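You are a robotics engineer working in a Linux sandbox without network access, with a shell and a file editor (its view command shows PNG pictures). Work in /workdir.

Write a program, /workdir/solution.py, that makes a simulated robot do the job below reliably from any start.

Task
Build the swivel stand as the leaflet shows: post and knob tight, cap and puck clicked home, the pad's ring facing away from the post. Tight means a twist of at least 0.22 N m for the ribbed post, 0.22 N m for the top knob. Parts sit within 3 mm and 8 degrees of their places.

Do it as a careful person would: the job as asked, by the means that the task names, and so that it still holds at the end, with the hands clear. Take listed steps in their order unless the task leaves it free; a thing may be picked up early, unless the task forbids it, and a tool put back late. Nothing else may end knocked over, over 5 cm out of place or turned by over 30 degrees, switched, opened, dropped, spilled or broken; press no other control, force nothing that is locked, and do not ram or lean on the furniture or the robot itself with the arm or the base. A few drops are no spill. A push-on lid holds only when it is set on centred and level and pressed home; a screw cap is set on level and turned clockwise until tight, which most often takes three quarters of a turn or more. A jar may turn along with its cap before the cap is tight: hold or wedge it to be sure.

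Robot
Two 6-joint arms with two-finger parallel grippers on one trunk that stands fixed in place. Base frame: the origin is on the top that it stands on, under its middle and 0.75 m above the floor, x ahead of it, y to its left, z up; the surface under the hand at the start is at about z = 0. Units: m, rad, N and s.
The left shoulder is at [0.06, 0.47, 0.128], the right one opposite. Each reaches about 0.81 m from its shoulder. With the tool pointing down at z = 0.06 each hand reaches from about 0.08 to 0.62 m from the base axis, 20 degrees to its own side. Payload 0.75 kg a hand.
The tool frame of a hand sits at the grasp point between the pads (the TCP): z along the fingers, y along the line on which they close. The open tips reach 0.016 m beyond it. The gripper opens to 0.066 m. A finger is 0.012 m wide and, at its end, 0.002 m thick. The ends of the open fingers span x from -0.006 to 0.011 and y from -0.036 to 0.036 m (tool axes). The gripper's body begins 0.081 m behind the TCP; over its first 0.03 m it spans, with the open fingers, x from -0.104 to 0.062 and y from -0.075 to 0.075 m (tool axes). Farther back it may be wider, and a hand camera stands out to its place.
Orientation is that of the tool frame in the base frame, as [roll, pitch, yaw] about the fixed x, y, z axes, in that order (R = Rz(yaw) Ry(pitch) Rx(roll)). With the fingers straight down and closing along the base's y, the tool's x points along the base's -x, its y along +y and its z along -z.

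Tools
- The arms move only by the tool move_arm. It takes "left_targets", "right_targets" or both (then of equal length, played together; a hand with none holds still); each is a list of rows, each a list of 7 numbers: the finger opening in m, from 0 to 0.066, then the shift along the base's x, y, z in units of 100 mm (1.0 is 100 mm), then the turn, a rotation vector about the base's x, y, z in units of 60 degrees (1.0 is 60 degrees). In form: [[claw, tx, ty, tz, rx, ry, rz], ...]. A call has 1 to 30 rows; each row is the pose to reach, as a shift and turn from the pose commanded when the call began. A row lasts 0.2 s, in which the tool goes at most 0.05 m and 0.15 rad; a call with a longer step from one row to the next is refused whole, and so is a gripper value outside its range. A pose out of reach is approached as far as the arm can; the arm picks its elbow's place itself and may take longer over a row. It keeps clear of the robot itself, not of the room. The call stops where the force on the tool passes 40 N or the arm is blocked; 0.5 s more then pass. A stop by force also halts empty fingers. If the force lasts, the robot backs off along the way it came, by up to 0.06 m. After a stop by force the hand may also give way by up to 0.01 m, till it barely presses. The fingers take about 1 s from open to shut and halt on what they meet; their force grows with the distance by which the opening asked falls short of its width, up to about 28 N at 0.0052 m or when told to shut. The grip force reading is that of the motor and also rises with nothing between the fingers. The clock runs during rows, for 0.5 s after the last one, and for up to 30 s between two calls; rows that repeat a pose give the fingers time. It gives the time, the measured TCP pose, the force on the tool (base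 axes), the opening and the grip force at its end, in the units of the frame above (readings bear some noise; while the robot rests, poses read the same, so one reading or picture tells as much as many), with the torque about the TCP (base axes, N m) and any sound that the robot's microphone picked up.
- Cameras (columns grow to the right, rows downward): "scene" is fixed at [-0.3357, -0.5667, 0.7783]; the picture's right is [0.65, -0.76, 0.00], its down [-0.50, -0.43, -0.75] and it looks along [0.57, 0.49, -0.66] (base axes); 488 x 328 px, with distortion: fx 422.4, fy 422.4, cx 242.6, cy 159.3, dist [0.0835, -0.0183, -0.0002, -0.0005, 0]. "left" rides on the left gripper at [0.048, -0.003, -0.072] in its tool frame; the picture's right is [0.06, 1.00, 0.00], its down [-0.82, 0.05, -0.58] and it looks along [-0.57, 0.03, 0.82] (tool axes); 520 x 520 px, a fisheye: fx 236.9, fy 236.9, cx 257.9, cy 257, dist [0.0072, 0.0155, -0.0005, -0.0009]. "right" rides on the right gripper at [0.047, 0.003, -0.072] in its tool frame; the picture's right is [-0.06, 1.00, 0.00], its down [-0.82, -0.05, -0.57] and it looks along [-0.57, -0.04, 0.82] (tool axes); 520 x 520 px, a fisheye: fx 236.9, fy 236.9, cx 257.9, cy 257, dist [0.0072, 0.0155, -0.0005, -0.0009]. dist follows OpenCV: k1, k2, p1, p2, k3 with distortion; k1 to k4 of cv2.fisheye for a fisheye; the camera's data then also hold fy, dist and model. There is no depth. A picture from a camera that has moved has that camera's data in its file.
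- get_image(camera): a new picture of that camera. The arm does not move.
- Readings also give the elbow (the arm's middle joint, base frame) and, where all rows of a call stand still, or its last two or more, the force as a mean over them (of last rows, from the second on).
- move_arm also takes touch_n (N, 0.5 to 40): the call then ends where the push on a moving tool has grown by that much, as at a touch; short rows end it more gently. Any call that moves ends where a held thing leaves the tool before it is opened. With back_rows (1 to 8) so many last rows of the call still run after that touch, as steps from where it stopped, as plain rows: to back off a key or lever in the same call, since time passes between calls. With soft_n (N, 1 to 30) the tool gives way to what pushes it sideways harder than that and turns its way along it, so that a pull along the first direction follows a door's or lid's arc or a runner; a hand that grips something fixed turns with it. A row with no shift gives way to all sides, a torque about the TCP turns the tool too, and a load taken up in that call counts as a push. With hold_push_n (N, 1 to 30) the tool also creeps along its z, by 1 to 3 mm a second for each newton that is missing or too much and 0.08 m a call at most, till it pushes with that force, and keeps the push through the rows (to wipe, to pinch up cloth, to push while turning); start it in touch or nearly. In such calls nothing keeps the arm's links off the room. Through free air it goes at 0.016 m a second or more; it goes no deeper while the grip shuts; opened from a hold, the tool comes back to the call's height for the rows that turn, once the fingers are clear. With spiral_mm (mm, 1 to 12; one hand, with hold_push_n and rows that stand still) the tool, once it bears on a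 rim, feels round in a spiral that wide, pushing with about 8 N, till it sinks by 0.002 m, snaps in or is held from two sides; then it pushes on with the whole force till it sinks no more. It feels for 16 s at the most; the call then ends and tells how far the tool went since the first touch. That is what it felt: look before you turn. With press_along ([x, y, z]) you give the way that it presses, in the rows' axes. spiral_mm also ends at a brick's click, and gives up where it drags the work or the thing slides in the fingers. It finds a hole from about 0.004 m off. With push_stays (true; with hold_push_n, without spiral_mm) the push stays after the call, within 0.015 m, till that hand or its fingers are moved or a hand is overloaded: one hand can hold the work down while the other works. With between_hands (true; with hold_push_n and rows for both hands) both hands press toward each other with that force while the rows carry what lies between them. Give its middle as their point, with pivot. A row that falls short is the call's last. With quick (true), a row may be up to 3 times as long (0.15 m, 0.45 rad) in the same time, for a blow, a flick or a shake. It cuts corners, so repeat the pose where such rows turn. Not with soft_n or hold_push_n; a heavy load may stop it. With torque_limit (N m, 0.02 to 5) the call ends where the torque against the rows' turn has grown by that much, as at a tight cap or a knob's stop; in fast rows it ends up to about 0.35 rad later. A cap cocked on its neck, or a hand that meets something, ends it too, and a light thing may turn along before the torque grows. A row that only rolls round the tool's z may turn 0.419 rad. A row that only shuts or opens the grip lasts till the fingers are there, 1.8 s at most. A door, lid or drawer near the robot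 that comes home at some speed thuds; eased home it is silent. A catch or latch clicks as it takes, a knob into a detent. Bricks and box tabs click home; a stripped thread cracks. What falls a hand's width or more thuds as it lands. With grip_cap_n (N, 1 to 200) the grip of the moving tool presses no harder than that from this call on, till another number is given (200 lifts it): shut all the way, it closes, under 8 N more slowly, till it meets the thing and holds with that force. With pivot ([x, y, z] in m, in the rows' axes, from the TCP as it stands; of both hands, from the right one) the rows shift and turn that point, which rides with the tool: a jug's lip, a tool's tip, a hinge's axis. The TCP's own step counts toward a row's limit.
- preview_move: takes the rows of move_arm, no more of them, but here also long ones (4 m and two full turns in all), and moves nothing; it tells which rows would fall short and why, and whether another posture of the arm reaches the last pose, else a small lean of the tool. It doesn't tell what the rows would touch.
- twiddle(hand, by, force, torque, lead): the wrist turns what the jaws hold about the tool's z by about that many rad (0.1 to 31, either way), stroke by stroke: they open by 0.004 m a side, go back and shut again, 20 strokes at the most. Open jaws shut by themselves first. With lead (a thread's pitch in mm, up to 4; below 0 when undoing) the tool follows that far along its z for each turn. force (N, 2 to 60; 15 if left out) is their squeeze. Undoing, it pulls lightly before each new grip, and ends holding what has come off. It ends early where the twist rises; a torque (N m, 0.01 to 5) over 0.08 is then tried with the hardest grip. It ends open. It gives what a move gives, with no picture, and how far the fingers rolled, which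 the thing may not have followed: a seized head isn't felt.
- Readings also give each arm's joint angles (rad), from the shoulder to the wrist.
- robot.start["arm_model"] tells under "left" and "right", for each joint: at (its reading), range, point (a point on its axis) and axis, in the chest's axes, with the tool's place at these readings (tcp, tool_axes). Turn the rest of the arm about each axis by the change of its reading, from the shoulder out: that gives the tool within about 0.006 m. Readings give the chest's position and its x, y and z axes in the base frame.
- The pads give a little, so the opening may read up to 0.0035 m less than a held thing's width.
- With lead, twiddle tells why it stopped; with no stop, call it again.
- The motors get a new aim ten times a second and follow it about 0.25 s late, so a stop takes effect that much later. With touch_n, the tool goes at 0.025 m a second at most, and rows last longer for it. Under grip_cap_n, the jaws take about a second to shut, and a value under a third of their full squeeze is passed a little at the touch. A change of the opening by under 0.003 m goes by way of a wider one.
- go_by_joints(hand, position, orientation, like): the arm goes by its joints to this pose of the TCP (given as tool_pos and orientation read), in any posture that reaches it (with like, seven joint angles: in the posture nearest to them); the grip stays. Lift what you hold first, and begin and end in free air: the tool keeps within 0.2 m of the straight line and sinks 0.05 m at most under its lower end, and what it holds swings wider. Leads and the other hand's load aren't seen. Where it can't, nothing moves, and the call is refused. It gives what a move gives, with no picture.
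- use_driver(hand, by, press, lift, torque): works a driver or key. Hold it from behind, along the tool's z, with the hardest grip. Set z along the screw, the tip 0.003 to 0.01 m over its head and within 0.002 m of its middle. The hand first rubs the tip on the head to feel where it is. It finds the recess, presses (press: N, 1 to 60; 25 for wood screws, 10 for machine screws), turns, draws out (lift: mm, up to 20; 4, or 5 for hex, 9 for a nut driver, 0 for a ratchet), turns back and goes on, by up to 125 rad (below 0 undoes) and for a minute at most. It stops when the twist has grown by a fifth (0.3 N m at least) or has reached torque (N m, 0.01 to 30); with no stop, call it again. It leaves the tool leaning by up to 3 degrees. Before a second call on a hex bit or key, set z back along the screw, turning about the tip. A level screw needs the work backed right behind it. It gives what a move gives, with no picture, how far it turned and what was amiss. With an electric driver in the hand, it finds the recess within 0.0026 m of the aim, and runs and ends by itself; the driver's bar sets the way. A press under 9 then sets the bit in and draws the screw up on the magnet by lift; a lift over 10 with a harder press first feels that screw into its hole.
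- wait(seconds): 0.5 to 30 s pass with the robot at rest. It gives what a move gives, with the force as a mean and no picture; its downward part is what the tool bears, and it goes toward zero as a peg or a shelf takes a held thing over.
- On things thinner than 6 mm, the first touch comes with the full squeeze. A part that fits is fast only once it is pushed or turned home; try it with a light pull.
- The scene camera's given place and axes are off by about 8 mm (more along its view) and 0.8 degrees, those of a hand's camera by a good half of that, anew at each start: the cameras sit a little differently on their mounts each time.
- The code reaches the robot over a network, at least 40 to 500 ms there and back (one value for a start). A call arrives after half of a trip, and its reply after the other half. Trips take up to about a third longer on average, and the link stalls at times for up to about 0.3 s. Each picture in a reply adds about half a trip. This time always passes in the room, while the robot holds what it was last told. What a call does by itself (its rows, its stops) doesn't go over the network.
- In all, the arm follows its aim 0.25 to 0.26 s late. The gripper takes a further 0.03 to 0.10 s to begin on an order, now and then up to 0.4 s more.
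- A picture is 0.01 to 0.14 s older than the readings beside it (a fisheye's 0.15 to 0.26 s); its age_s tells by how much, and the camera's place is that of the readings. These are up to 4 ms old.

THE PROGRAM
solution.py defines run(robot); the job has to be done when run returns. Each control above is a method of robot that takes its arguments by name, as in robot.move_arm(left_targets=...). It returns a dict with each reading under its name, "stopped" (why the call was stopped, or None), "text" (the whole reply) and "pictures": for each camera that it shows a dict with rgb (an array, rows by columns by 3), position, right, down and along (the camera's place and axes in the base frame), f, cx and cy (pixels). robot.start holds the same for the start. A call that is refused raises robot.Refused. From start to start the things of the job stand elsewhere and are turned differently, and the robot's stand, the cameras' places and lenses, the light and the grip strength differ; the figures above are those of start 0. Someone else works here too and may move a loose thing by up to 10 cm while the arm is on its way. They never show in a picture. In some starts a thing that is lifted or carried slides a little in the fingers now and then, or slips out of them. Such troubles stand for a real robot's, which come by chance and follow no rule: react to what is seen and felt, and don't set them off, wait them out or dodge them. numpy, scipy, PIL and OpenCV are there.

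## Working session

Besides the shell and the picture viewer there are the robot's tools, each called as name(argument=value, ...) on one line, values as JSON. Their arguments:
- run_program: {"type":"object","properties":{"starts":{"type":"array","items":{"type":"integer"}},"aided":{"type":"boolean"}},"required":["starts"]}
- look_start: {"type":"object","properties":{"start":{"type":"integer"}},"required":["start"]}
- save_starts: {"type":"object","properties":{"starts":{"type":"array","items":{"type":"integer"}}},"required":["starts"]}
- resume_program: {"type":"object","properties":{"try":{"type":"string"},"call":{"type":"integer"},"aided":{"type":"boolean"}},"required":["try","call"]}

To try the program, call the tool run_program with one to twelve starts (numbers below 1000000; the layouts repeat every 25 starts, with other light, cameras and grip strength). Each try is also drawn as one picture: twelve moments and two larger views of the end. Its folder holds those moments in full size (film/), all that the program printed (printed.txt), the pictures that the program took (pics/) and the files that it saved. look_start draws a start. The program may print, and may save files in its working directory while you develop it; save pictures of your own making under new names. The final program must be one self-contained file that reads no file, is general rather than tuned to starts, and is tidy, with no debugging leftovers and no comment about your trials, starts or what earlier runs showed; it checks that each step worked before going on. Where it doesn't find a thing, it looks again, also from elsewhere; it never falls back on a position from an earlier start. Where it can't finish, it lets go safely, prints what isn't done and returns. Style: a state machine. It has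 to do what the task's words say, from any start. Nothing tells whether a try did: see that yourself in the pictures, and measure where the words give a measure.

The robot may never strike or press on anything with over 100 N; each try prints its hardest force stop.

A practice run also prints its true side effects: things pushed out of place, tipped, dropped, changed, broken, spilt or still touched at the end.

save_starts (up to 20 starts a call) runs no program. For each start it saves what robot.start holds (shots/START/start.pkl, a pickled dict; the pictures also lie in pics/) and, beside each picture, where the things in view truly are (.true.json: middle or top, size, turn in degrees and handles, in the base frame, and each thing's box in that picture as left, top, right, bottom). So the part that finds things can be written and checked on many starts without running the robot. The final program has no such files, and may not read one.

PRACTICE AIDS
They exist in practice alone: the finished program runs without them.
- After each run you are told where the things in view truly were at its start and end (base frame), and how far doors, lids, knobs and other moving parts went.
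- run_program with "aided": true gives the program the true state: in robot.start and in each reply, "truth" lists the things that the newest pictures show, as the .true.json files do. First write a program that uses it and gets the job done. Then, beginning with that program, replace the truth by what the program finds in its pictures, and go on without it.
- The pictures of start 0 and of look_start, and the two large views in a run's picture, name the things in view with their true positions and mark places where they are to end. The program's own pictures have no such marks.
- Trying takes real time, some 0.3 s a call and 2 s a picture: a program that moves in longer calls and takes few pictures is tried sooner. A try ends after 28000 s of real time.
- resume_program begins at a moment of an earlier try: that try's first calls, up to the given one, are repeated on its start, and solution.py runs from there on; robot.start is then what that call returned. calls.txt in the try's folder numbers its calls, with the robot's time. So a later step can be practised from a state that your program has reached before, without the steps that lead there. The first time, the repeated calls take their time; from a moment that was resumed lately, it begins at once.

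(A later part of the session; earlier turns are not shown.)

View /workdir/tmp/a.png

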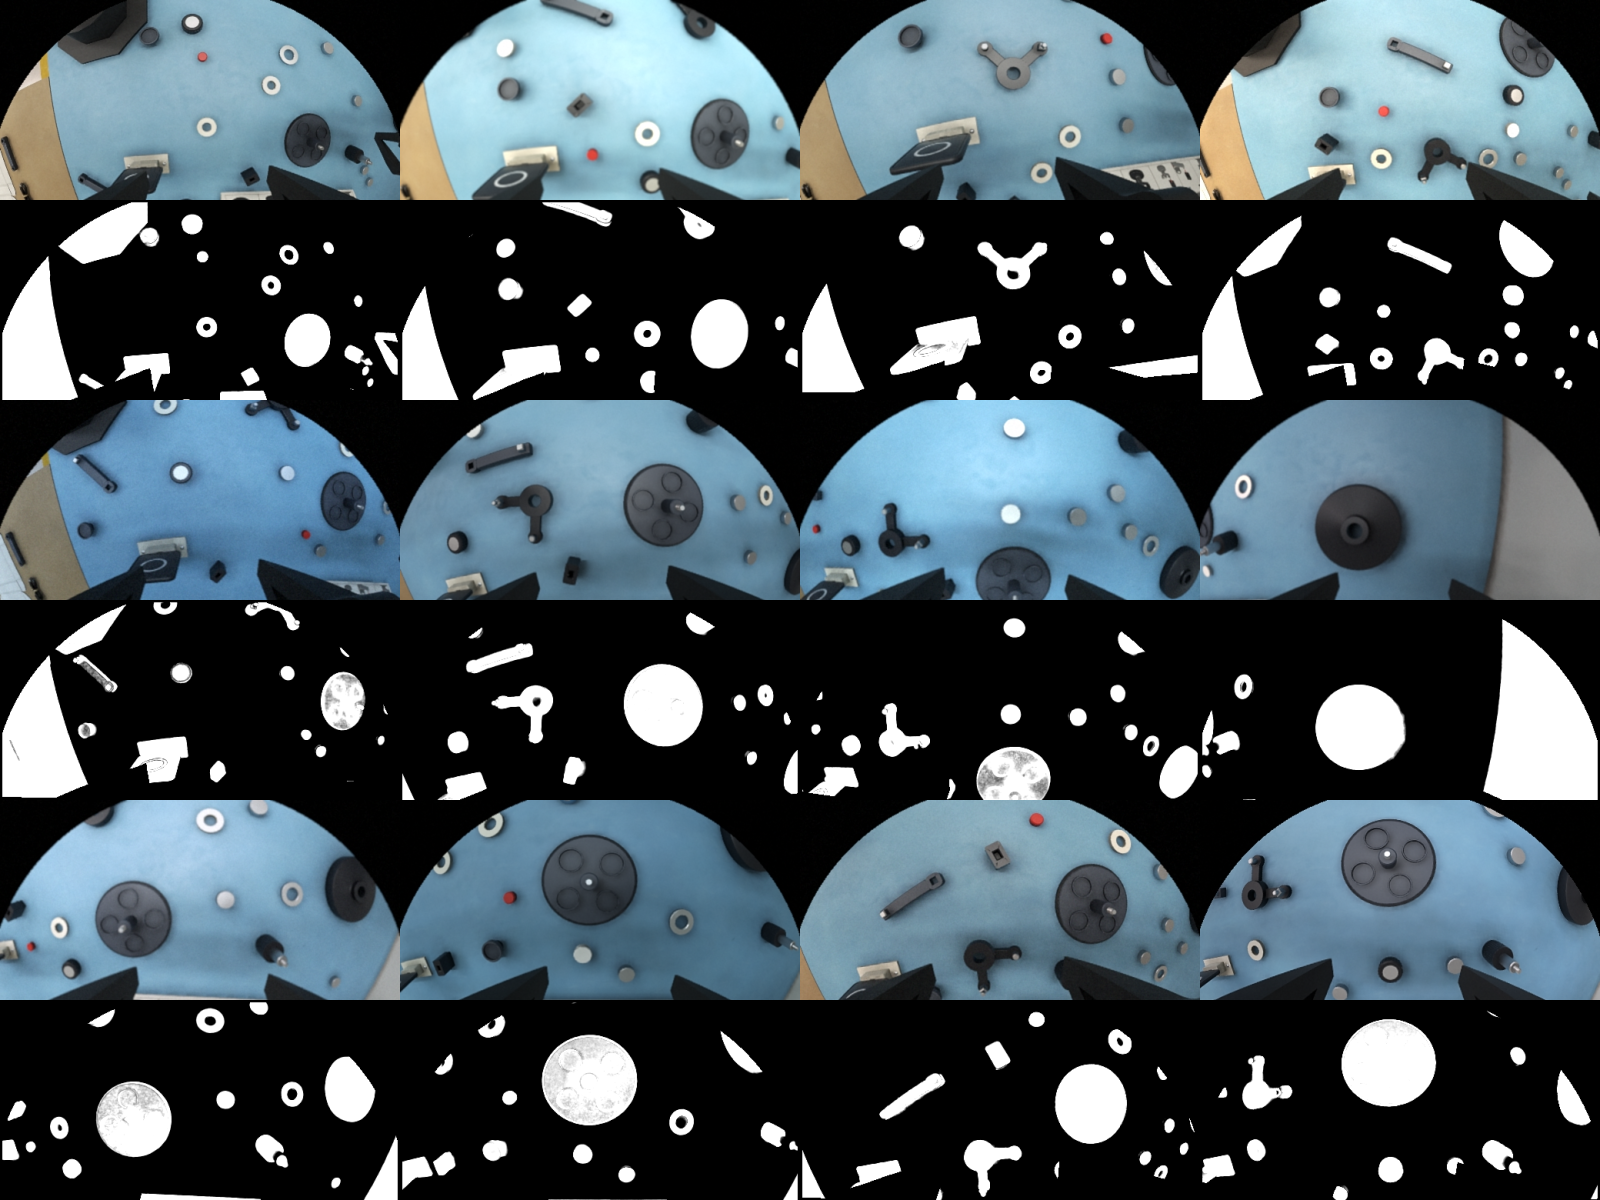

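```bash
cd /workdir && ls -la . src tmp runs && cat src/a_base.py src/b_shapes.py
```

```text
.:
total 60
drwxr-xr-x  9 agent agent 4096 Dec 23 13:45 .
drwxr-xr-x 22 root  root  4096 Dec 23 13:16 ..
drwxr-xr-x  2 agent agent 4096 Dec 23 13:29 __pycache__
-rw-r--r--  1 agent agent 1782 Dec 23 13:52 dev.py
-rw-r--r--  1 agent agent 3556 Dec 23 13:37 explib.py
-rw-r--r--  1 agent agent 2107 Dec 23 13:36 geo.py
-rw-r--r--  1 agent agent 1589 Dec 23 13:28 kin.py
drwxr-xr-x  2 agent agent 4096 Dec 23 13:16 pics
drwxr-xr-x 11 agent agent 4096 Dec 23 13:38 runs
drwxr-xr-x 27 agent agent 4096 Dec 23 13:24 shots
-rw-r--r--  1 agent agent 5734 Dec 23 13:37 solution.py
drwxr-xr-x  2 agent agent 4096 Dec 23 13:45 src
drwxr-xr-x  3 agent agent 4096 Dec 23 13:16 start0
drwxr-xr-x  2 agent agent 4096 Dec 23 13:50 tmp

runs:
total 44
drwxr-xr-x 11 agent agent 4096 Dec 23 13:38 .
drwxr-xr-x  9 agent agent 4096 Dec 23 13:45 ..
drwxr-xr-x  3 agent agent 4096 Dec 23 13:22 002_start1
drwxr-xr-x  4 agent agent 4096 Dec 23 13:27 004_start0
drwxr-xr-x  4 agent agent 4096 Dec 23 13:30 005_start0
drwxr-xr-x  4 agent agent 4096 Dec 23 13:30 005_start5
drwxr-xr-x  4 agent agent 4096 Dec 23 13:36 006_start5
drwxr-xr-x  4 agent agent 4096 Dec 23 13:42 007_start13
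drwxr-xr-x  4 agent agent 4096 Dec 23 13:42 007_start20
drwxr-xr-x  4 agent agent 4096 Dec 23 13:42 007_start3
drwxr-xr-x  4 agent agent 4096 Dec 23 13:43 007_start8

src:
total 36
drwxr-xr-x 2 agent agent 4096 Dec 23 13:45 .
drwxr-xr-x 9 agent agent 4096 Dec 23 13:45 ..
-rw-r--r-- 1 agent agent 4102 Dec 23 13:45 a_base.py
-rw-r--r-- 1 agent agent 7885 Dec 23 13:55 b_shapes.py
-rw-r--r-- 1 agent agent 9554 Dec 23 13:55 c_vision.py

tmp:
total 342536
drwxr-xr-x 2 agent agent      4096 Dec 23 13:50 .
drwxr-xr-x 9 agent agent      4096 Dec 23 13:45 ..
-rw-r--r-- 1 agent agent 166567692 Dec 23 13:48 W.pkl
-rw-r--r-- 1 agent agent 166645354 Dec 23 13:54 W2.pkl
-rw-r--r-- 1 agent agent   1449679 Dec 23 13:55 a.png
-rw-r--r-- 1 agent agent      5474 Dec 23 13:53 ba.py
-rw-r--r-- 1 agent agent      4242 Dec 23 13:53 ba2.py
-rw-r--r-- 1 agent agent      4279 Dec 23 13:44 fing.py
-rw-r--r-- 1 agent agent      1418 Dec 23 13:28 h.py
-rw-r--r-- 1 agent agent      1787 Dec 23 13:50 km.py
-rw-r--r-- 1 agent agent     22267 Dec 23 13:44 mounts.pkl
-rw-r--r-- 1 agent agent   3793559 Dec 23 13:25 scene0.png
-rw-r--r-- 1 agent agent   3794256 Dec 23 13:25 scene1.png
-rw-r--r-- 1 agent agent   3836343 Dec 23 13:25 scene2.png
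-rw-r--r-- 1 agent agent   3861820 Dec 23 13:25 scene3.png
-rw-r--r-- 1 agent agent    717297 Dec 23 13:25 scene4.png
-rw-r--r-- 1 agent agent       811 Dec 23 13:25 sheet.py
-rw-r--r-- 1 agent agent       820 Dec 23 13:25 tab.py
-rw-r--r-- 1 agent agent       590 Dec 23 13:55 v.py
import itertools
from dataclasses import dataclass, field

import cv2
import numpy as np
from scipy.spatial.transform import Rotation

MM = 1e-3
DEG = np.pi / 180
HANDS = ("left", "right")
OPEN = 0.066
UP = np.array([0.0, 0.0, 1.0])
DOWN = np.diag([-1.0, 1.0, -1.0])


# ---------------------------------------------------------------- poses

def rx(a):
    c, s = np.cos(a), np.sin(a)
    return np.array([[1.0, 0, 0], [0, c, -s], [0, s, c]])


def ry(a):
    c, s = np.cos(a), np.sin(a)
    return np.array([[c, 0, s], [0, 1.0, 0], [-s, 0, c]])


def rz(a):
    c, s = np.cos(a), np.sin(a)
    return np.array([[c, -s, 0], [s, c, 0], [0, 0, 1.0]])


def turn(vector):
    return cv2.Rodrigues(np.array(vector, float))[0]


def turn_vector(R):
    return Rotation.from_matrix(R).as_rotvec()


def pose(p=(0, 0, 0), R=None):
    T = np.eye(4)
    T[:3, 3] = p
    if R is not None:
        T[:3, :3] = R
    return T


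def inverse(T):
    return pose(-T[:3, 3] @ T[:3, :3], T[:3, :3].T)


def apply(T, points):
    return np.asarray(points) @ T[:3, :3].T + T[:3, 3]


def shifted(T, shift):
    return pose(T[:3, 3] + shift, T[:3, :3])


def nudged(T, twist):
    """T shifted by twist[:3] and turned about its own origin by twist[3:], in base axes."""
    return pose(T[:3, 3] + twist[:3], turn(twist[3:]) @ T[:3, :3])


def twist_between(A, B):
    """The twist that nudges A onto B."""
    return np.r_[B[:3, 3] - A[:3, 3], turn_vector(B[:3, :3] @ A[:3, :3].T)]


def yaw_of(T):
    return np.arctan2(T[1, 0] - T[0, 1], T[0, 0] + T[1, 1])


def tilt_of(T):
    return np.arccos(min(1.0, abs(T[2, 2])))


def wrap(a, period=2 * np.pi):
    return (a + period / 2) % period - period / 2


def norm(v):
    return np.sqrt((np.asarray(v) ** 2).sum(-1))


def unit(v):
    return v / np.maximum(norm(v), 1e-12)[..., None]


def cross(a, b):
    return a[..., [1, 2, 0]] * b[..., [2, 0, 1]] - a[..., [2, 0, 1]] * b[..., [1, 2, 0]]


# ---------------------------------------------------------------- kinematics

SIDE = {"left": -1.0, "right": 1.0}
SHOULDER = {"left": np.array([0.06, 0.47, 0.128]), "right": np.array([0.06, -0.47, 0.128])}
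UPPER_ARM, FOREARM, WRIST_TO_TCP, ELBOW_SET = 0.30588, 0.3, 0.19974, 0.1959
JOINT_MIN = np.array([-2.9, -1.7, 0.42, -1.5, 0.4, -2.97])
JOINT_MAX = np.array([2.9, 1.17, 3.02, 1.5, 2.14, 2.97])


def joint_axes(hand, q):
    """The tool pose, and each joint's axis and a point on it."""
    s, shoulder = SIDE[hand], SHOULDER[hand]
    waist = rz(s * q[0])
    elbow = shoulder + (waist @ ry(q[1] + ELBOW_SET))[:, 2] * UPPER_ARM
    forearm = waist @ ry(q[1] + q[2]) @ rz(s * q[3])
    wrist = elbow + forearm[:, 2] * FOREARM
    R = forearm @ ry(q[4]) @ rz(s * q[5])
    axes = np.array([s * UP, waist[:, 1], waist[:, 1], s * forearm[:, 2], forearm[:, 1], s * R[:, 2]])
    return pose(wrist + R[:, 2] * WRIST_TO_TCP, R), axes, np.array([shoulder] * 2 + [elbow] + [wrist] * 3)


def forward(hand, q):
    return joint_axes(hand, q)[0]


def jacobian(hand, q):
    T, axes, points = joint_axes(hand, q)
    return np.vstack([cross(axes, T[:3, 3] - points).T, axes.T])


def joints_for(hand, T):
    """Elbow-up joint angles; the elbow is straight where T is too far away."""
    s = SIDE[hand]
    wrist = T[:3, 3] - T[:3, 2] * WRIST_TO_TCP - SHOULDER[hand]
    heading = np.arctan2(wrist[1], wrist[0])
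    span = np.clip(norm(wrist), 0.02, UPPER_ARM + FOREARM - 1e-6)
    slope = np.arctan2(norm(wrist[:2]), wrist[2])
    upper = slope - np.arccos((UPPER_ARM ** 2 + span ** 2 - FOREARM ** 2) / (2 * UPPER_ARM * span)) - ELBOW_SET
    fore = slope + np.arccos((FOREARM ** 2 + span ** 2 - UPPER_ARM ** 2) / (2 * FOREARM * span))
    M = (rz(heading) @ ry(fore)).T @ T[:3, :3]
    return np.array([s * heading, upper, fore - upper, s * np.arctan2(M[1, 2], M[0, 2]),
                     np.arccos(np.clip(M[2, 2], -1, 1)), s * np.arctan2(M[2, 1], -M[2, 0])])


def joint_margin(hand, T):
    """How far (rad) the tightest joint is from its limit; below zero T is out of reach."""
    q = joints_for(hand, T)
    return min((q - JOINT_MIN).min(), (JOINT_MAX - q).min())


# ---------------------------------------------------------------- shapes of the parts

TABLE, DARK, DARK_SIDE, WHITE, WHITE_SIDE, STEEL, STEEL_SIDE, RED, RED_SIDE = range(9)
# Colours relative to that of the table top.
COLOURS = np.array([[0.85, 0.85, 0.85], [0.45, 0.32, 0.27], [0.15, 0.13, 0.12], [1.9, 1.35, 1.1],
                    [1.0, 0.75, 0.6], [1.25, 0.89, 0.74], [0.7, 0.65, 0.62], [1.4, 0.25, 0.2],
                    [0.7, 0.15, 0.13]])
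OCTAGON = np.array([[1, 0], [0, 1], [0.70711, 0.70711], [0.70711, -0.70711]])


@dataclass(eq=False)
class Solid:
    """A rounded rectangle (a circle if half equals corner) drawn out along z, maybe with a hole."""
    half: np.ndarray
    corner: float
    low: float
    high: float
    paint: int
    frame: np.ndarray
    hole: "Solid" = None
    outlines: str = "top foot sides"

    def span(self, origin, rays):
        """Where rays (own frame) enter and leave, and whether they enter by an end face."""
        rays = np.where(abs(rays) < 1e-9, 1e-9, rays)
        a, b = (self.low - origin[2]) / rays[:, 2], (self.high - origin[2]) / rays[:, 2]
        if self.half.max() <= self.corner:
            square = rays[:, 0] ** 2 + rays[:, 1] ** 2
            middle = -(rays[:, :2] @ origin[:2]) / square
            under = middle ** 2 - (origin[:2] @ origin[:2] - self.corner ** 2) / square
            chord = np.sign(under) * np.sqrt(abs(under))
            near, far = middle - chord, middle + chord
        else:
            reach = abs(OCTAGON) @ (self.half - self.corner) + self.corner
            speed = rays[:, :2] @ OCTAGON.T + 1e-12
            middle, chord = -(OCTAGON @ origin[:2]) / speed, reach / abs(speed)
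            near, far = (middle - chord).max(1), (middle + chord).min(1)
        ends = np.minimum(a, b)
        return np.maximum(near, ends), np.minimum(far, np.maximum(a, b)), ends > near

    def cast(self, origin, rays):
        """Depth (inf for a miss) and paint of the first surface that each ray meets."""
        near, far, on_end = self.span(origin, rays)
        if self.hole:
            enter, leave, _ = self.hole.span(origin, rays)
            inside = (enter <= near + 1e-7) & (leave > near)
            on_floor = origin[2] + leave * rays[:, 2] < self.hole.low + 1e-6
            near, on_end = np.where(inside, leave + 1e-7, near), np.where(inside, on_floor, on_end)
        return np.where((near < far) & (near > 0), near, np.inf), np.where(on_end, self.paint, self.paint + 1)

    def distance(self, points):
        """Distance of points (own frame) from the surface, below zero inside."""
        d = abs(points[:, :2]) - (self.half - self.corner)
        side = norm(np.maximum(d, 0)) + np.minimum(d.max(1), 0) - self.corner
        end = np.maximum(self.low - points[:, 2], points[:, 2] - self.high)
        return np.hypot(np.maximum(side, 0), np.maximum(end, 0)) + np.minimum(np.maximum(side, end), 0)

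    def rim(self, step):
        """Points round the outline as (corner x, corner y, angle of the normal)."""
        if self.half.max() <= self.corner:
            count = int(np.clip(2 * np.pi * self.corner / step, 12, 110))
            return np.c_[np.zeros((count, 2)), np.arange(count) * 2 * np.pi / count]
        rows = []
        for k, (x, y) in enumerate(((1, 0), (0, 1), (-1, 0), (0, -1))):
            count = int(np.clip(2 * self.half[1 - k % 2] / step, 3, 30))
            rows += [(x or t, y or t, k * np.pi / 2) for t in (2 * np.arange(count) + 1) / count - 1]
        return np.array(rows)

    def marks(self, eye, step):
        """Points on the outlines seen from eye, as rim() plus (share of the height, is upright)."""
        rim, rows = self.rim(step), [np.zeros((0, 5))]
        for name, level in (("foot", 0.0), ("top", 1.0)):
            if name in self.outlines:
                rows.append(np.c_[rim, np.full(len(rim), level), np.zeros(len(rim))])
        if "sides" in self.outlines:
            signs = np.array([[1, 1], [-1, 1], [-1, -1], [1, -1]])
            towards = signs * (self.half - self.corner) - eye[:2]
            ahead = np.arctan2(-eye[1], -eye[0])
            bearing = wrap(np.arctan2(towards[:, 1], towards[:, 0]) - ahead)
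            spread = np.arcsin(np.minimum(1, self.corner / norm(towards)))
            count = int(np.clip((self.high - self.low) * norm(eye[:2]) / norm(eye) / step, 1, 16))
            for side in (1, -1):
                k = np.argmax(side * bearing + spread)
                angle = ahead + bearing[k] + side * (spread[k] + np.pi / 2)
                rows.append(np.array([(*signs[k], angle, (i + 0.5) / count, 1) for i in range(count)]))
        return np.vstack(rows)

    def points(self, marks):
        """Places and tangents of marks in the part's frame."""
        c, s = np.cos(marks[:, 2]), np.sin(marks[:, 2])
        places = np.c_[marks[:, :2] * (self.half - self.corner) + self.corner * np.c_[c, s],
                       self.low + marks[:, 3] * (self.high - self.low)]
        tangents = np.where(marks[:, 4:] > 0, UP, np.c_[-s, c, 0 * c])
        return apply(self.frame, places), tangents @ self.frame[:3, :3].T


def box(half, corner, low, high, paint, at=(0, 0), yaw=0, hole=None, outlines="top foot sides", frame=None):
    """A solid from sizes in mm and degrees; hole is (half, corner, floor)."""
    frame = pose((at[0] * MM, at[1] * MM, 0), rz(yaw * DEG)) if frame is None else frame
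    if hole:
        hole = box(*hole, high, paint, frame=frame, outlines="top foot" if hole[2] <= 0 else "top")
    return Solid(np.array(half) * MM, corner * MM, low * MM, high * MM, paint, frame, hole, outlines)


def disc(radius, low, high, paint, bore=None, floor=None, **more):
    hole = bore and ((bore, bore), bore, low if floor is None else floor)
    return box((radius, radius), radius, low, high, paint, hole=hole, **more)


POCKETS = [38.2 * rz(a * DEG)[:2, 0] for a in (45, 135, 225, 315)]
ROUND_PIN, SQUARE_PIN, LINK_PIN = np.array([36.0, 42.0]), np.array([44.3, -36.0]), np.array([-89.3, 0.0])
SHAPES = {
    "plate": [disc(65.9, 0, 4.2, DARK), disc(61.5, 4.2, 7.6, DARK, outlines="top"),
              disc(10.7, 7.6, 44.8, DARK), disc(3.2, 44.8, 59.4, STEEL)]
             + [disc(16.3, 7.6, 10.8, DARK, bore=15.1, at=at, outlines="top") for at in POCKETS],
    "slug": [disc(13.45, 0, 13.3, STEEL)],
    "cover": [disc(65.4, 0, 19.6, DARK), disc(19.85, 24, 34, DARK, bore=11.4, outlines="top")],
    "trim": [disc(20.8, 0, 7.45, STEEL, bore=11.6)],
    "post": [disc(19.4, 0, 39.5, DARK), disc(8.8, 39.5, 71.6, STEEL), disc(3.3, 71.6, 85.4, STEEL)],
    "glide": [disc(19.45, 0, 7.35, WHITE, bore=9.15)],
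    "collar": [disc(23.8, 0, 17.25, DARK, bore=9.35), disc(4.0, 9.1, 21.8, STEEL, at=ROUND_PIN),
               box((4.9, 4.9), 0.5, 9.1, 24, STEEL, at=SQUARE_PIN), disc(2.7, 24, 32.5, STEEL, at=SQUARE_PIN)]
              + [disc(10.9, 0, 9.1, DARK, at=at) for at in (ROUND_PIN, SQUARE_PIN)]
              + [box((17, 7.9), 0, 0, 9.1, DARK, at=0.65 * at, yaw=np.arctan2(at[1], at[0]) / DEG)
                 for at in (ROUND_PIN, SQUARE_PIN)],
    "knob": [disc(19.0, 0, 17.3, DARK), disc(12.15, 17, 19.75, STEEL, outlines="top")],
    "cradle": [disc(17.85, 16.9, 25.3, DARK, bore=14.3, floor=21.5), disc(10.5, 0, 16.9, DARK)],
    "link": [box((10.6, 10.6), 7.5, 0, 15.2, DARK, hole=((5.05, 5.05), 0, 0)),
             box((44.55, 8.55), 0, 0, 15.2, DARK, at=(-54.55, 0)),
             box((4.2, 4.2), 0.5, 15.2, 25.8, STEEL, at=LINK_PIN)],
    "puck": [disc(13.9, 0, 11.3, WHITE)],
    "cap": [disc(8.7, 0, 10.1, RED)],
    "socket": [box((15.7, 9.8), 2, 0, 35.8, DARK, hole=((6.05, 3.6), 0, 14))],
    "pad": [box((42.3, 50.3), 9.5, -3.5, 3.5, DARK, frame=pose((0, 0, 0.072), rx(np.pi / 2))),
            disc(23.35, 3.4, 3.6, WHITE, bore=19.3, frame=pose((0, 0, 0.0757), rx(np.pi / 2)), outlines="top"),
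            box((5.5, 3.2), 0, 0, 22, DARK)],
}
```

```bash
cd /workdir && cat src/c_vision.py dev.py && cat solution.py
```

```text
# ---------------------------------------------------------------- hand cameras

# Corners of a finger's outline in the tool frame, for the finger at +y with the gripper shut.
FINGER = np.array([[19.58, 27.51, -41.62], [8.69, 0.2, 16.09], [-1.31, -0.14, 15.26], [-30.49, 8.08, -63.94],
                   [-18.64, 7.22, -45.38], [-20.05, 8.39, -74.71]]) * MM
FINGER_EDGES = ((0, 1, 0.4, 0.95, 16), (1, 2, 0.15, 0.85, 6), (2, 3, 0.03, 0.85, 20), (4, 5, 0.5, 0.85, 6))
FINGER_COVER = np.array([[11.5, -1.5, 18], [-2, -1.7, 16], [-30, 6, -64], [-20, 6, -75], [20, 80, -75],
                         [33, 80, -38], [25, 19, -33]]) * MM


@dataclass(eq=False)
class Body:
    """A rigid thing: its solids and where it is."""
    kind: str
    solids: list
    T: np.ndarray


class Lens:
    """A fisheye lens."""

    def __init__(self, picture):
        self.f, self.centre = picture["f"], np.array([picture["cx"], picture["cy"]])
        self.angle = np.linspace(0, 2.0, 801)
        self.radius = self.f * self.angle * np.polyval([*picture["dist"][::-1], 1], self.angle ** 2)

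    def project(self, points):
        off_axis = np.maximum(norm(points[..., :2]), 1e-12)
        radius = np.interp(np.arctan2(off_axis, points[..., 2]), self.angle, self.radius)
        return self.centre + points[..., :2] * (radius / off_axis)[..., None]

    def rays(self, pixels):
        offset = pixels - self.centre
        angle = np.interp(norm(offset), self.radius, self.angle)[..., None]
        return np.concatenate([unit(offset) * np.sin(angle), np.cos(angle)], -1)


def sample(image, pixels, how=cv2.INTER_LINEAR):
    """The image's values at pixels of any array shape."""
    flat = pixels.reshape(-1, 2).astype(np.float32)
    grid = np.zeros((len(flat) // 256 + 1, 256, 2), np.float32)
    grid.reshape(-1, 2)[:len(flat)] = flat
    values = cv2.remap(image, grid, None, how).reshape(-1, *image.shape[2:])
    return values[:len(flat)].reshape(*pixels.shape[:-1], *image.shape[2:])


def finger_points(corners, opening, side):
    return (corners + [0, opening / 2, 0]) * [1, side, 1]


class Photo:
    """A hand camera's picture, in colours relative to the table's, and where it is free of fingers."""

    def __init__(self, picture, mount, opening):
        self.lens, rgb = Lens(picture), picture["rgb"]
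        rows, columns = np.indices(rgb.shape[:2])
        self.off_centre = np.hypot(columns - self.lens.centre[0], rows - self.lens.centre[1]) / self.lens.f
        self.free = ((self.off_centre < 1.135) & (rows < 455)).astype(np.uint8)
        self.free[:3] = self.free[:, :3] = self.free[:, -3:] = 0
        for side in (1, -1):
            corners = finger_points(FINGER_COVER, opening, side)
            outline = np.linspace(corners, np.roll(corners, -1, 0), 12, axis=1).reshape(-1, 3)
            cv2.fillPoly(self.free, [self.lens.project(apply(inverse(mount), outline)).round().astype(np.int32)], 0)
        seen = rgb[::3, ::3][self.free[::3, ::3] > 0].astype(np.float32)
        blue = seen[(seen[:, 2] > 1.25 * seen[:, 0]) & (seen[:, 1] > 1.15 * seen[:, 0]) & (seen[:, 2] > 80)]
        table = np.percentile(blue, 60, axis=0) if len(blue) > 50 else (110, 155, 185)
        self.grey_ratio = float(table[2] / table[0])
        self.colour = cv2.GaussianBlur(rgb.astype(np.float32) / np.float32(table), (0, 0), 0.6)

    def clutter(self):
        """How surely (0 to 1) each pixel shows something other than the bare table."""
        red, _, blue = cv2.split(self.colour)
        bare = ((red < 1.2 * blue) & (red > 0.7 * blue) & (blue > 0.6) & (self.free > 0)).astype(np.float32)
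        weight = cv2.blur(bare, (61, 61))
        red, blue = (c * (weight + 0.02) / (cv2.blur(c * bare, (61, 61)) + 0.02) for c in (red, blue))
        greyness = (red / (blue + 0.01) - 1) / (self.grey_ratio - 1)
        return np.clip(np.maximum((greyness - 0.2) / 0.25, (0.56 - blue) / 0.14), 0, 1)

    def shows(self, pixels):
        return sample(self.free, pixels, cv2.INTER_NEAREST) > 0


def cast(bodies, origin, rays):
    """Depth, paint and solid number of what each ray meets first among the bodies."""
    depth, paint, number = np.full(len(rays), np.inf), np.zeros(len(rays), int), np.zeros(len(rays), int)
    for k, (body, solid) in enumerate(((b, s) for b in bodies for s in b.solids), 1):
        T = body.T @ solid.frame
        middle = T[:3, 3] + T[:3, 2] * (solid.low + solid.high) / 2 - origin
        bound = solid.half @ solid.half + (solid.high - solid.low) ** 2 / 4
        near = np.flatnonzero((rays @ middle) ** 2 > middle @ middle - bound)
        if len(near):
            d, p = solid.cast((origin - T[:3, 3]) @ T[:3, :3], rays[near] @ T[:3, :3])
            first = d < depth[near]
            depth[near[first]], paint[near[first]], number[near[first]] = d[first], p[first], k
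    return depth, paint, number


@dataclass
class Edges:
    """Points of a body's outline, each with the plane through the camera in which it was seen."""
    points: np.ndarray
    planes: np.ndarray
    weights: np.ndarray
    expected: float
    codes: np.ndarray = None  # DEV

    def errors(self, camera, T):
        """In pixels."""
        return (unit(apply(inverse(camera) @ T, self.points)) * self.planes).sum(1)

    def normal_equations(self, camera, T, scale):
        """Robust least squares for a twist of the body; scale is the error (pixels) still trusted."""
        levers = self.points @ T[:3, :3].T
        sights = levers + T[:3, 3] - camera[:3, 3]
        pull = self.planes @ camera[:3, :3].T / norm(sights)[:, None]
        errors = (sights * pull).sum(1)
        J = np.hstack([pull, cross(levers, pull)])
        weighted = J.T * (self.weights / (1 + (errors / scale) ** 2) ** 2 / max(scale, 0.8) ** 2)
        return weighted @ J, weighted @ errors

    def agreement(self, camera, T):
        """The share of the expected outline that was seen where the body is thought to be."""
        return (self.weights * (abs(self.errors(camera, T)) < 1.0)).sum() / max(self.expected, 6.0)


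def find_edges(photo, camera, wanted, bodies, reach):
    """Look for the outlines of the wanted bodies up to reach pixels from where they are expected."""
    eye, lens, rows = camera[:3, 3], photo.lens, []
    codes = []  # DEV
    for k, body in enumerate(wanted):
        seen_from = inverse(camera) @ body.T
        for solid in body.solids:
            local_eye = apply(inverse(body.T @ solid.frame), eye)
            for shape in filter(None, (solid, solid.hole)):
                marks = shape.marks(local_eye, 3.5 * norm(local_eye - UP * solid.high) / lens.f)
                places, tangents = shape.points(marks)
                rows.append(np.c_[places, apply(seen_from, places), tangents @ seen_from[:3, :3].T,
                                  np.full(len(marks), k)])
                codes.append(np.c_[marks, np.full((len(marks), 2), [body.solids.index(solid), shape is not solid])])  # DEV
    rows = np.vstack(rows)
    codes = np.vstack(codes)[photo.shows(lens.project(rows[:, 3:6]))]  # DEV
    rows = rows[photo.shows(lens.project(rows[:, 3:6]))]
    pixels = lens.project(rows[:, 3:6])
    along = unit(lens.project(rows[:, 3:6] + 1e-4 * rows[:, 6:9]) - pixels)
    across = along[:, ::-1] * [1, -1]

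    flanks = lens.rays(np.vstack([pixels - 0.7 * across, pixels + 0.7 * across])) @ camera[:3, :3].T
    depth, paint, number = (a.reshape(2, -1) for a in cast(bodies, eye, flanks))
    distance = norm(rows[:, 3:6])
    keep = (paint[0] != paint[1]) & (depth.min(0) > distance * 0.96 - 2 * MM) & (depth.min(0) < distance + 4 * MM)
    keep |= (number[0] != number[1]) & (abs(depth.min(0) - distance) < 2 * MM) & (depth.max(0) > distance + 1.5 * MM)
    shade = np.where(depth[0] < depth[1], -0.1, 0.1)[keep, None]
    rows, pixels, along, across, paint = rows[keep], pixels[keep], along[keep], across[keep], paint[:, keep]
    codes = codes[keep]  # DEV
    contrast = np.where((paint[0] == paint[1])[:, None], shade, COLOURS[paint[1]] - COLOURS[paint[0]])
    worth = np.clip(norm(contrast) / 0.8, 0.25, 1) * np.where(paint.sum(0) == STEEL_SIDE + TABLE, 0.3, 1)

    offsets = np.arange(-reach - 1, reach + 1.01, 0.5)
    track = pixels[:, None] + offsets[:, None] * across[:, None]
    profile = sum(sample(photo.colour, track + d * along[:, None], cv2.INTER_CUBIC) for d in (-1, 0, 1)) / 3
    slope = profile[:, 2:] - profile[:, :-2]
    strength = norm(slope)
    right_way = np.clip(2.5 * (slope * unit(contrast)[:, None]).sum(2) / (strength + 1e-9), 0, 1)
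    before, at, after = strength[:, :-2], strength[:, 1:-1], strength[:, 2:]
    merit = (np.sqrt(at) * right_way[:, 1:-1] * np.exp(-0.7 * (offsets[2:-2] / reach) ** 2)
             * ((at >= before) & (at > after) & (at > 0.012) & photo.shows(track[:, 2:-2])))
    best = np.arange(len(rows)), merit.argmax(1)
    bend = np.minimum(before[best] - 2 * at[best] + after[best], -1e-9)
    offset = offsets[2:-2][best[1]] + np.clip(0.25 * (before[best] - after[best]) / bend, -0.5, 0.5)
    found = pixels + offset[:, None] * across
    planes = cross(lens.rays(found - along / 2), lens.rays(found + along / 2))
    planes /= (planes * lens.rays(found + across)).sum(1)[:, None]
    weights = worth * np.minimum(1, at[best] / (0.06 * worth + 0.01)) * (merit[best] > 0)

    edges = {}
    for k, body in enumerate(wanted):
        own = rows[:, 9] == k
        hit = own & (weights > 0)
        edges[body] = Edges(rows[hit, :3], planes[hit], weights[hit], worth[own].sum())
        edges[body].codes = codes[hit]  # DEV
    return edges
import glob,pickle,sys,time
for f in sorted(glob.glob('/workdir/src/*.py')): exec(compile(open(f).read(),f,'exec'))
np.set_printoptions(precision=2,suppress=True,linewidth=200)
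def readpose(r,h): return pose(r[h+'_tool_pos'],Rotation.from_euler('xyz',r[h+'_orientation']).as_matrix())
def campose(p): 
    U,_,V=np.linalg.svd(np.stack([p['right'],p['down'],p['along']],1)); return pose(p['position'],U@V)
def sheet(ims,cols,path='/workdir/tmp/a.png'):
    ims=list(ims)
    while len(ims)%cols: ims.append(np.zeros_like(ims[0]))
    cv2.imwrite(path,np.vstack([np.hstack(ims[i:i+cols]) for i in range(0,len(ims),cols)]))
def overlay(rgb,lens,cam,E,k=2,gamma=0.6):
    im=cv2.resize((255*(rgb[...,::-1]/255.)**gamma).astype(np.uint8),None,fx=k,fy=k,interpolation=cv2.INTER_CUBIC)
    for b,e in E.items():
        u=lens.project(apply(inverse(cam)@b.T,e.points)); r=e.errors(cam,b.T)
        for (x,y),v in zip((u+.5)*k-.5,r): cv2.circle(im,(int(x*16),int(y*16)),16,(0,255,0) if abs(v)<.6 else (0,255,255) if abs(v)<1.2 else (0,0,255),-1,cv2.LINE_AA,4)
    return im
def crop_overlay(rgb,lens,cam,E,b,n=400,pad=12):
    u=lens.project(apply(inverse(cam)@b.T,E[b].points)) if len(E[b].points) else lens.project(apply(inverse(cam)@b.T,np.zeros((1,3))))
    c=(u.max(0)+u.min(0))/2; h=(u.max(0)-u.min(0)).max()/2+pad; k=n/2/h
    M=np.array([[k,0,n/2-k*c[0]],[0,k,n/2-k*c[1]]])
    im=cv2.warpAffine((255*(rgb[...,::-1]/255.)**.6).astype(np.uint8),M,(n,n),flags=cv2.INTER_CUBIC)
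    for bb,e in E.items():
        u=lens.project(apply(inverse(cam)@bb.T,e.points)); r=e.errors(cam,bb.T)
        for (x,y),v in zip(u*k+M[:,2],r): cv2.circle(im,(int(x*16),int(y*16)),18,(0,255,0) if abs(v)<.6 else (0,255,255) if abs(v)<1.2 else (0,0,255),-1,cv2.LINE_AA,4)
    return im[::-1,::-1].copy()
import sys; sys.path.insert(0,'/workdir')
import numpy as np, cv2, pickle, time, os
from kin import *
np.set_printoptions(precision=4,suppress=True,linewidth=200)
class X:
    def __init__(s,robot):
        s.r=robot; s.last=robot.start; s.cmd={}; s.grip={}; s.log=[]; s.moves=[]; s.verbose=True
        for h in('left','right'):
            s.cmd[h]=s.pose(h); s.grip[h]=0.066
    def pose(s,h):
        return np.array(s.last[h+'_tool_pos']),Rot.from_euler('xyz',s.last[h+'_orientation']).as_matrix()
    def rows(s,h,poses,**kw):
        p0,R0=s.cmd[h]
        for p,R in poses:
            if not ok(h,p,R): return None
        rows=[[s.grip[h],*((p-p0)*10),*(Rot.from_matrix(R@R0.T).as_rotvec()/(np.pi/3))] for p,R in poses]
        t=time.time()
        s.last=s.r.move_arm(**{h+'_targets':[[float(x) for x in r] for r in rows]},**kw)
        s.cmd[h]=poses[-1]; p,R=poses[-1]
        q,Q=s.pose(h)
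        s.moves.append(dict(h=h,cmd=poses[-1],kw=kw,read={k:v for k,v in s.last.items() if k not in('pictures',)}))
        if s.verbose: print(h[0],p.round(4),'err',((q-p)*1000).round(1),np.degrees(Rot.from_matrix(Q@R.T).as_rotvec()).round(2),'dq',((ik(h,p,R)-ik(h,q,Q))*1000).round(1),'F',s.last[h+'_force'],'T',s.last[h+'_torque'],'t',s.last['clock'],s.last['stopped'],round(time.time()-t,1))
        return s.last
    def go(s,h,p=None,R=None,g=None,v=0.04,w=0.13,hold=0,**kw):
        p0,R0=s.cmd[h]; p=p0 if p is None else np.array(p,float); R=R0 if R is None else R
        if not ok(h,p,R): return None
        if g is not None: s.grip[h]=g
        d=p-p0; rv=Rot.from_matrix(R@R0.T).as_rotvec()
        n=int(max(1,np.ceil(np.linalg.norm(d)/v),np.ceil(np.linalg.norm(rv)/w)))
        if n+hold>30:
            if s.go(h,p0+d/2,Rot.from_rotvec(rv/2).as_matrix()@R0,v=v,w=w,**kw) is None: return None
            return s.go(h,p,R,v=v,w=w,hold=hold,**kw)
        return s.rows(h,[(p0+d*k/n,Rot.from_rotvec(rv*k/n).as_matrix()@R0) for k in list(range(1,n+1))+[n]*hold],**kw)
    def pic(s,c,tag=''):
        r=s.r.get_image(camera=c)
        s.log.append(dict(tag=tag,cam=c,pic=r['pictures'][c],read={k:v for k,v in s.last.items() if k not in('pictures','text')},truth=r.get('truth'),cmd=s.cmd.get(c)))
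        return r
    def save(s): pickle.dump(s.log,open('log.pkl','wb')); pickle.dump(s.moves,open('moves.pkl','wb'))
def hand_points(g=0.066):
    P=[]
    for z in np.linspace(0.016,-0.08,9):
        t=(0.016-z)/0.096
        for s in(-1,1):
            for x in(-0.006-0.03*t,0.011+0.03*t):
                for y in (0,0.003+0.02*t): P.append([x,s*(g/2+y),z])
    for z in(-0.081,-0.11):
        for x in np.linspace(-0.104,0.062,8):
            for y in np.linspace(-0.075,0.075,7): P.append([x,y,z])
    return np.array(P)
def clear(truth,p,R):
    P=hand_points()@R.T+p
    if P[:,2].min()<0.028: return False
    if ((P[:,0]>0.49+P[:,2]*0.4)&(P[:,1]>-0.3)&(P[:,1]<0.22)).any(): return False
    if np.hypot(P[:,0],P[:,1]).min()<0.08: return False
    for s in(-1,1):
        if np.hypot(P[:,0]-0.06,P[:,1]-s*0.47).min()<0.11: return False
    for t in truth:
        d=np.linalg.norm(P[:,:2]-t['centre'][:2],axis=1)
        if ((d<max(t['size'][:2])/2+0.02)&(P[:,2]<t['foot_top_z'][1]+0.018)).any(): return False
    return True
def view_pose(truth,h,c,yaw,tilt,elev):
    R=rz(yaw)@ry(tilt)@DOWN; d=rz(yaw)@np.array([np.cos(elev),0,-np.sin(elev)])
    for dist in np.arange(0.055,0.16,0.005):
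        p=np.array(c)-d*dist-R@np.array([0.048,0,-0.07])
        if clear(truth,p,R) and ok(h,p,R) and ok(h,[p[0],p[1],0.19],R): return p,R
def run(robot):
    x=X(robot); x.verbose=False
    T=robot.start['truth']; pickle.dump(T,open('truth.pkl','wb'))
    def at(n): return np.array([t for t in T if t['name']==n][0]['centre'])
    def views(h,c,tag,V=((0,0,1.45),(0,-0.9,0.45),(0,-0.6,0.8),(1.0,-0.7,0.6),(-1.0,-0.7,0.6))):
        az=np.arctan2(*(c-SH[h])[[1,0]])
        for yaw,tilt,elev in V:
            v=view_pose(T,h,c,az+yaw,tilt,elev)
            if v is None: continue
            p,R=v
            if x.go(h,[p[0],p[1],max(0.19,p[2])],R) is None: continue
            x.go(h,p,R); x.pic(h,tag); x.go(h,[p[0],p[1],max(0.19,p[2])],R)
        x.go(h,R=rz(az)@DOWN)
    rng=np.random.default_rng(1)
    x.go('left',[0.3,0.45,0.25],DOWN)
    for h in('right','left'):
        s=-SIDE[h]
        x.go(h,[0.25,s*0.25,0.2],rz(-s*0.6)@DOWN)
        for g in(0.0,0.02,0.045,0.066):
            x.go(h,g=g,hold=3); x.pic(h,'fingers')
        n=0
        while n<14:
            p=np.array([rng.uniform(.16,.42),s*rng.uniform(-.05,.33),rng.uniform(.11,.26)])
            az=np.arctan2(*(p-SH[h])[[1,0]])
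            R=rz(az+rng.uniform(-2,2)*(n>5))@ry(rng.uniform(-.3,.3)*(n%2))@DOWN
            if not(ok(h,p,R) and clear(T,p,R) and ok(h,[p[0],p[1],max(0.19,p[2])],R)): continue
            if x.go(h,[p[0],p[1],max(0.19,p[2])],R) is None: continue
            if p[2]<0.19: x.go(h,p,R)
            x.pic(h,'survey'); n+=1
            if p[2]<0.19: x.go(h,[p[0],p[1],0.19],R)
        x.go(h,[0.28,s*0.25,0.2],rz(-s*0.6)@DOWN)
        if h=='right':
            views(h,at('pinned link'),'pinned link')
            c=at('ring marked pad')
            for dy,yaw,z,tilt in((0.0,0,0.06,-0.7),(0.06,-0.5,0.1,-0.7),(0.0,0,0.17,-0.4)):
                p=np.array([c[0]-0.045,c[1]+dy,z]); R=rz(yaw)@ry(tilt)@DOWN
                if clear([t for t in T if 'marked' not in t['name']],p,R):
                    x.go(h,[p[0],p[1],0.19],R); x.go(h,p,R); x.pic(h,'ring marked pad'); x.go(h,[p[0],p[1],0.19],R)
            x.go(h,[c[0],c[1]+0.0,0.18],rz(1.57)@DOWN); x.pic(h,'ring marked pad')
        else:
            for n in ('base cover','ribbed post'): views(h,at(n),n)
        x.go(h,[0.3,s*0.45,0.25],DOWN)
    x.save()
```

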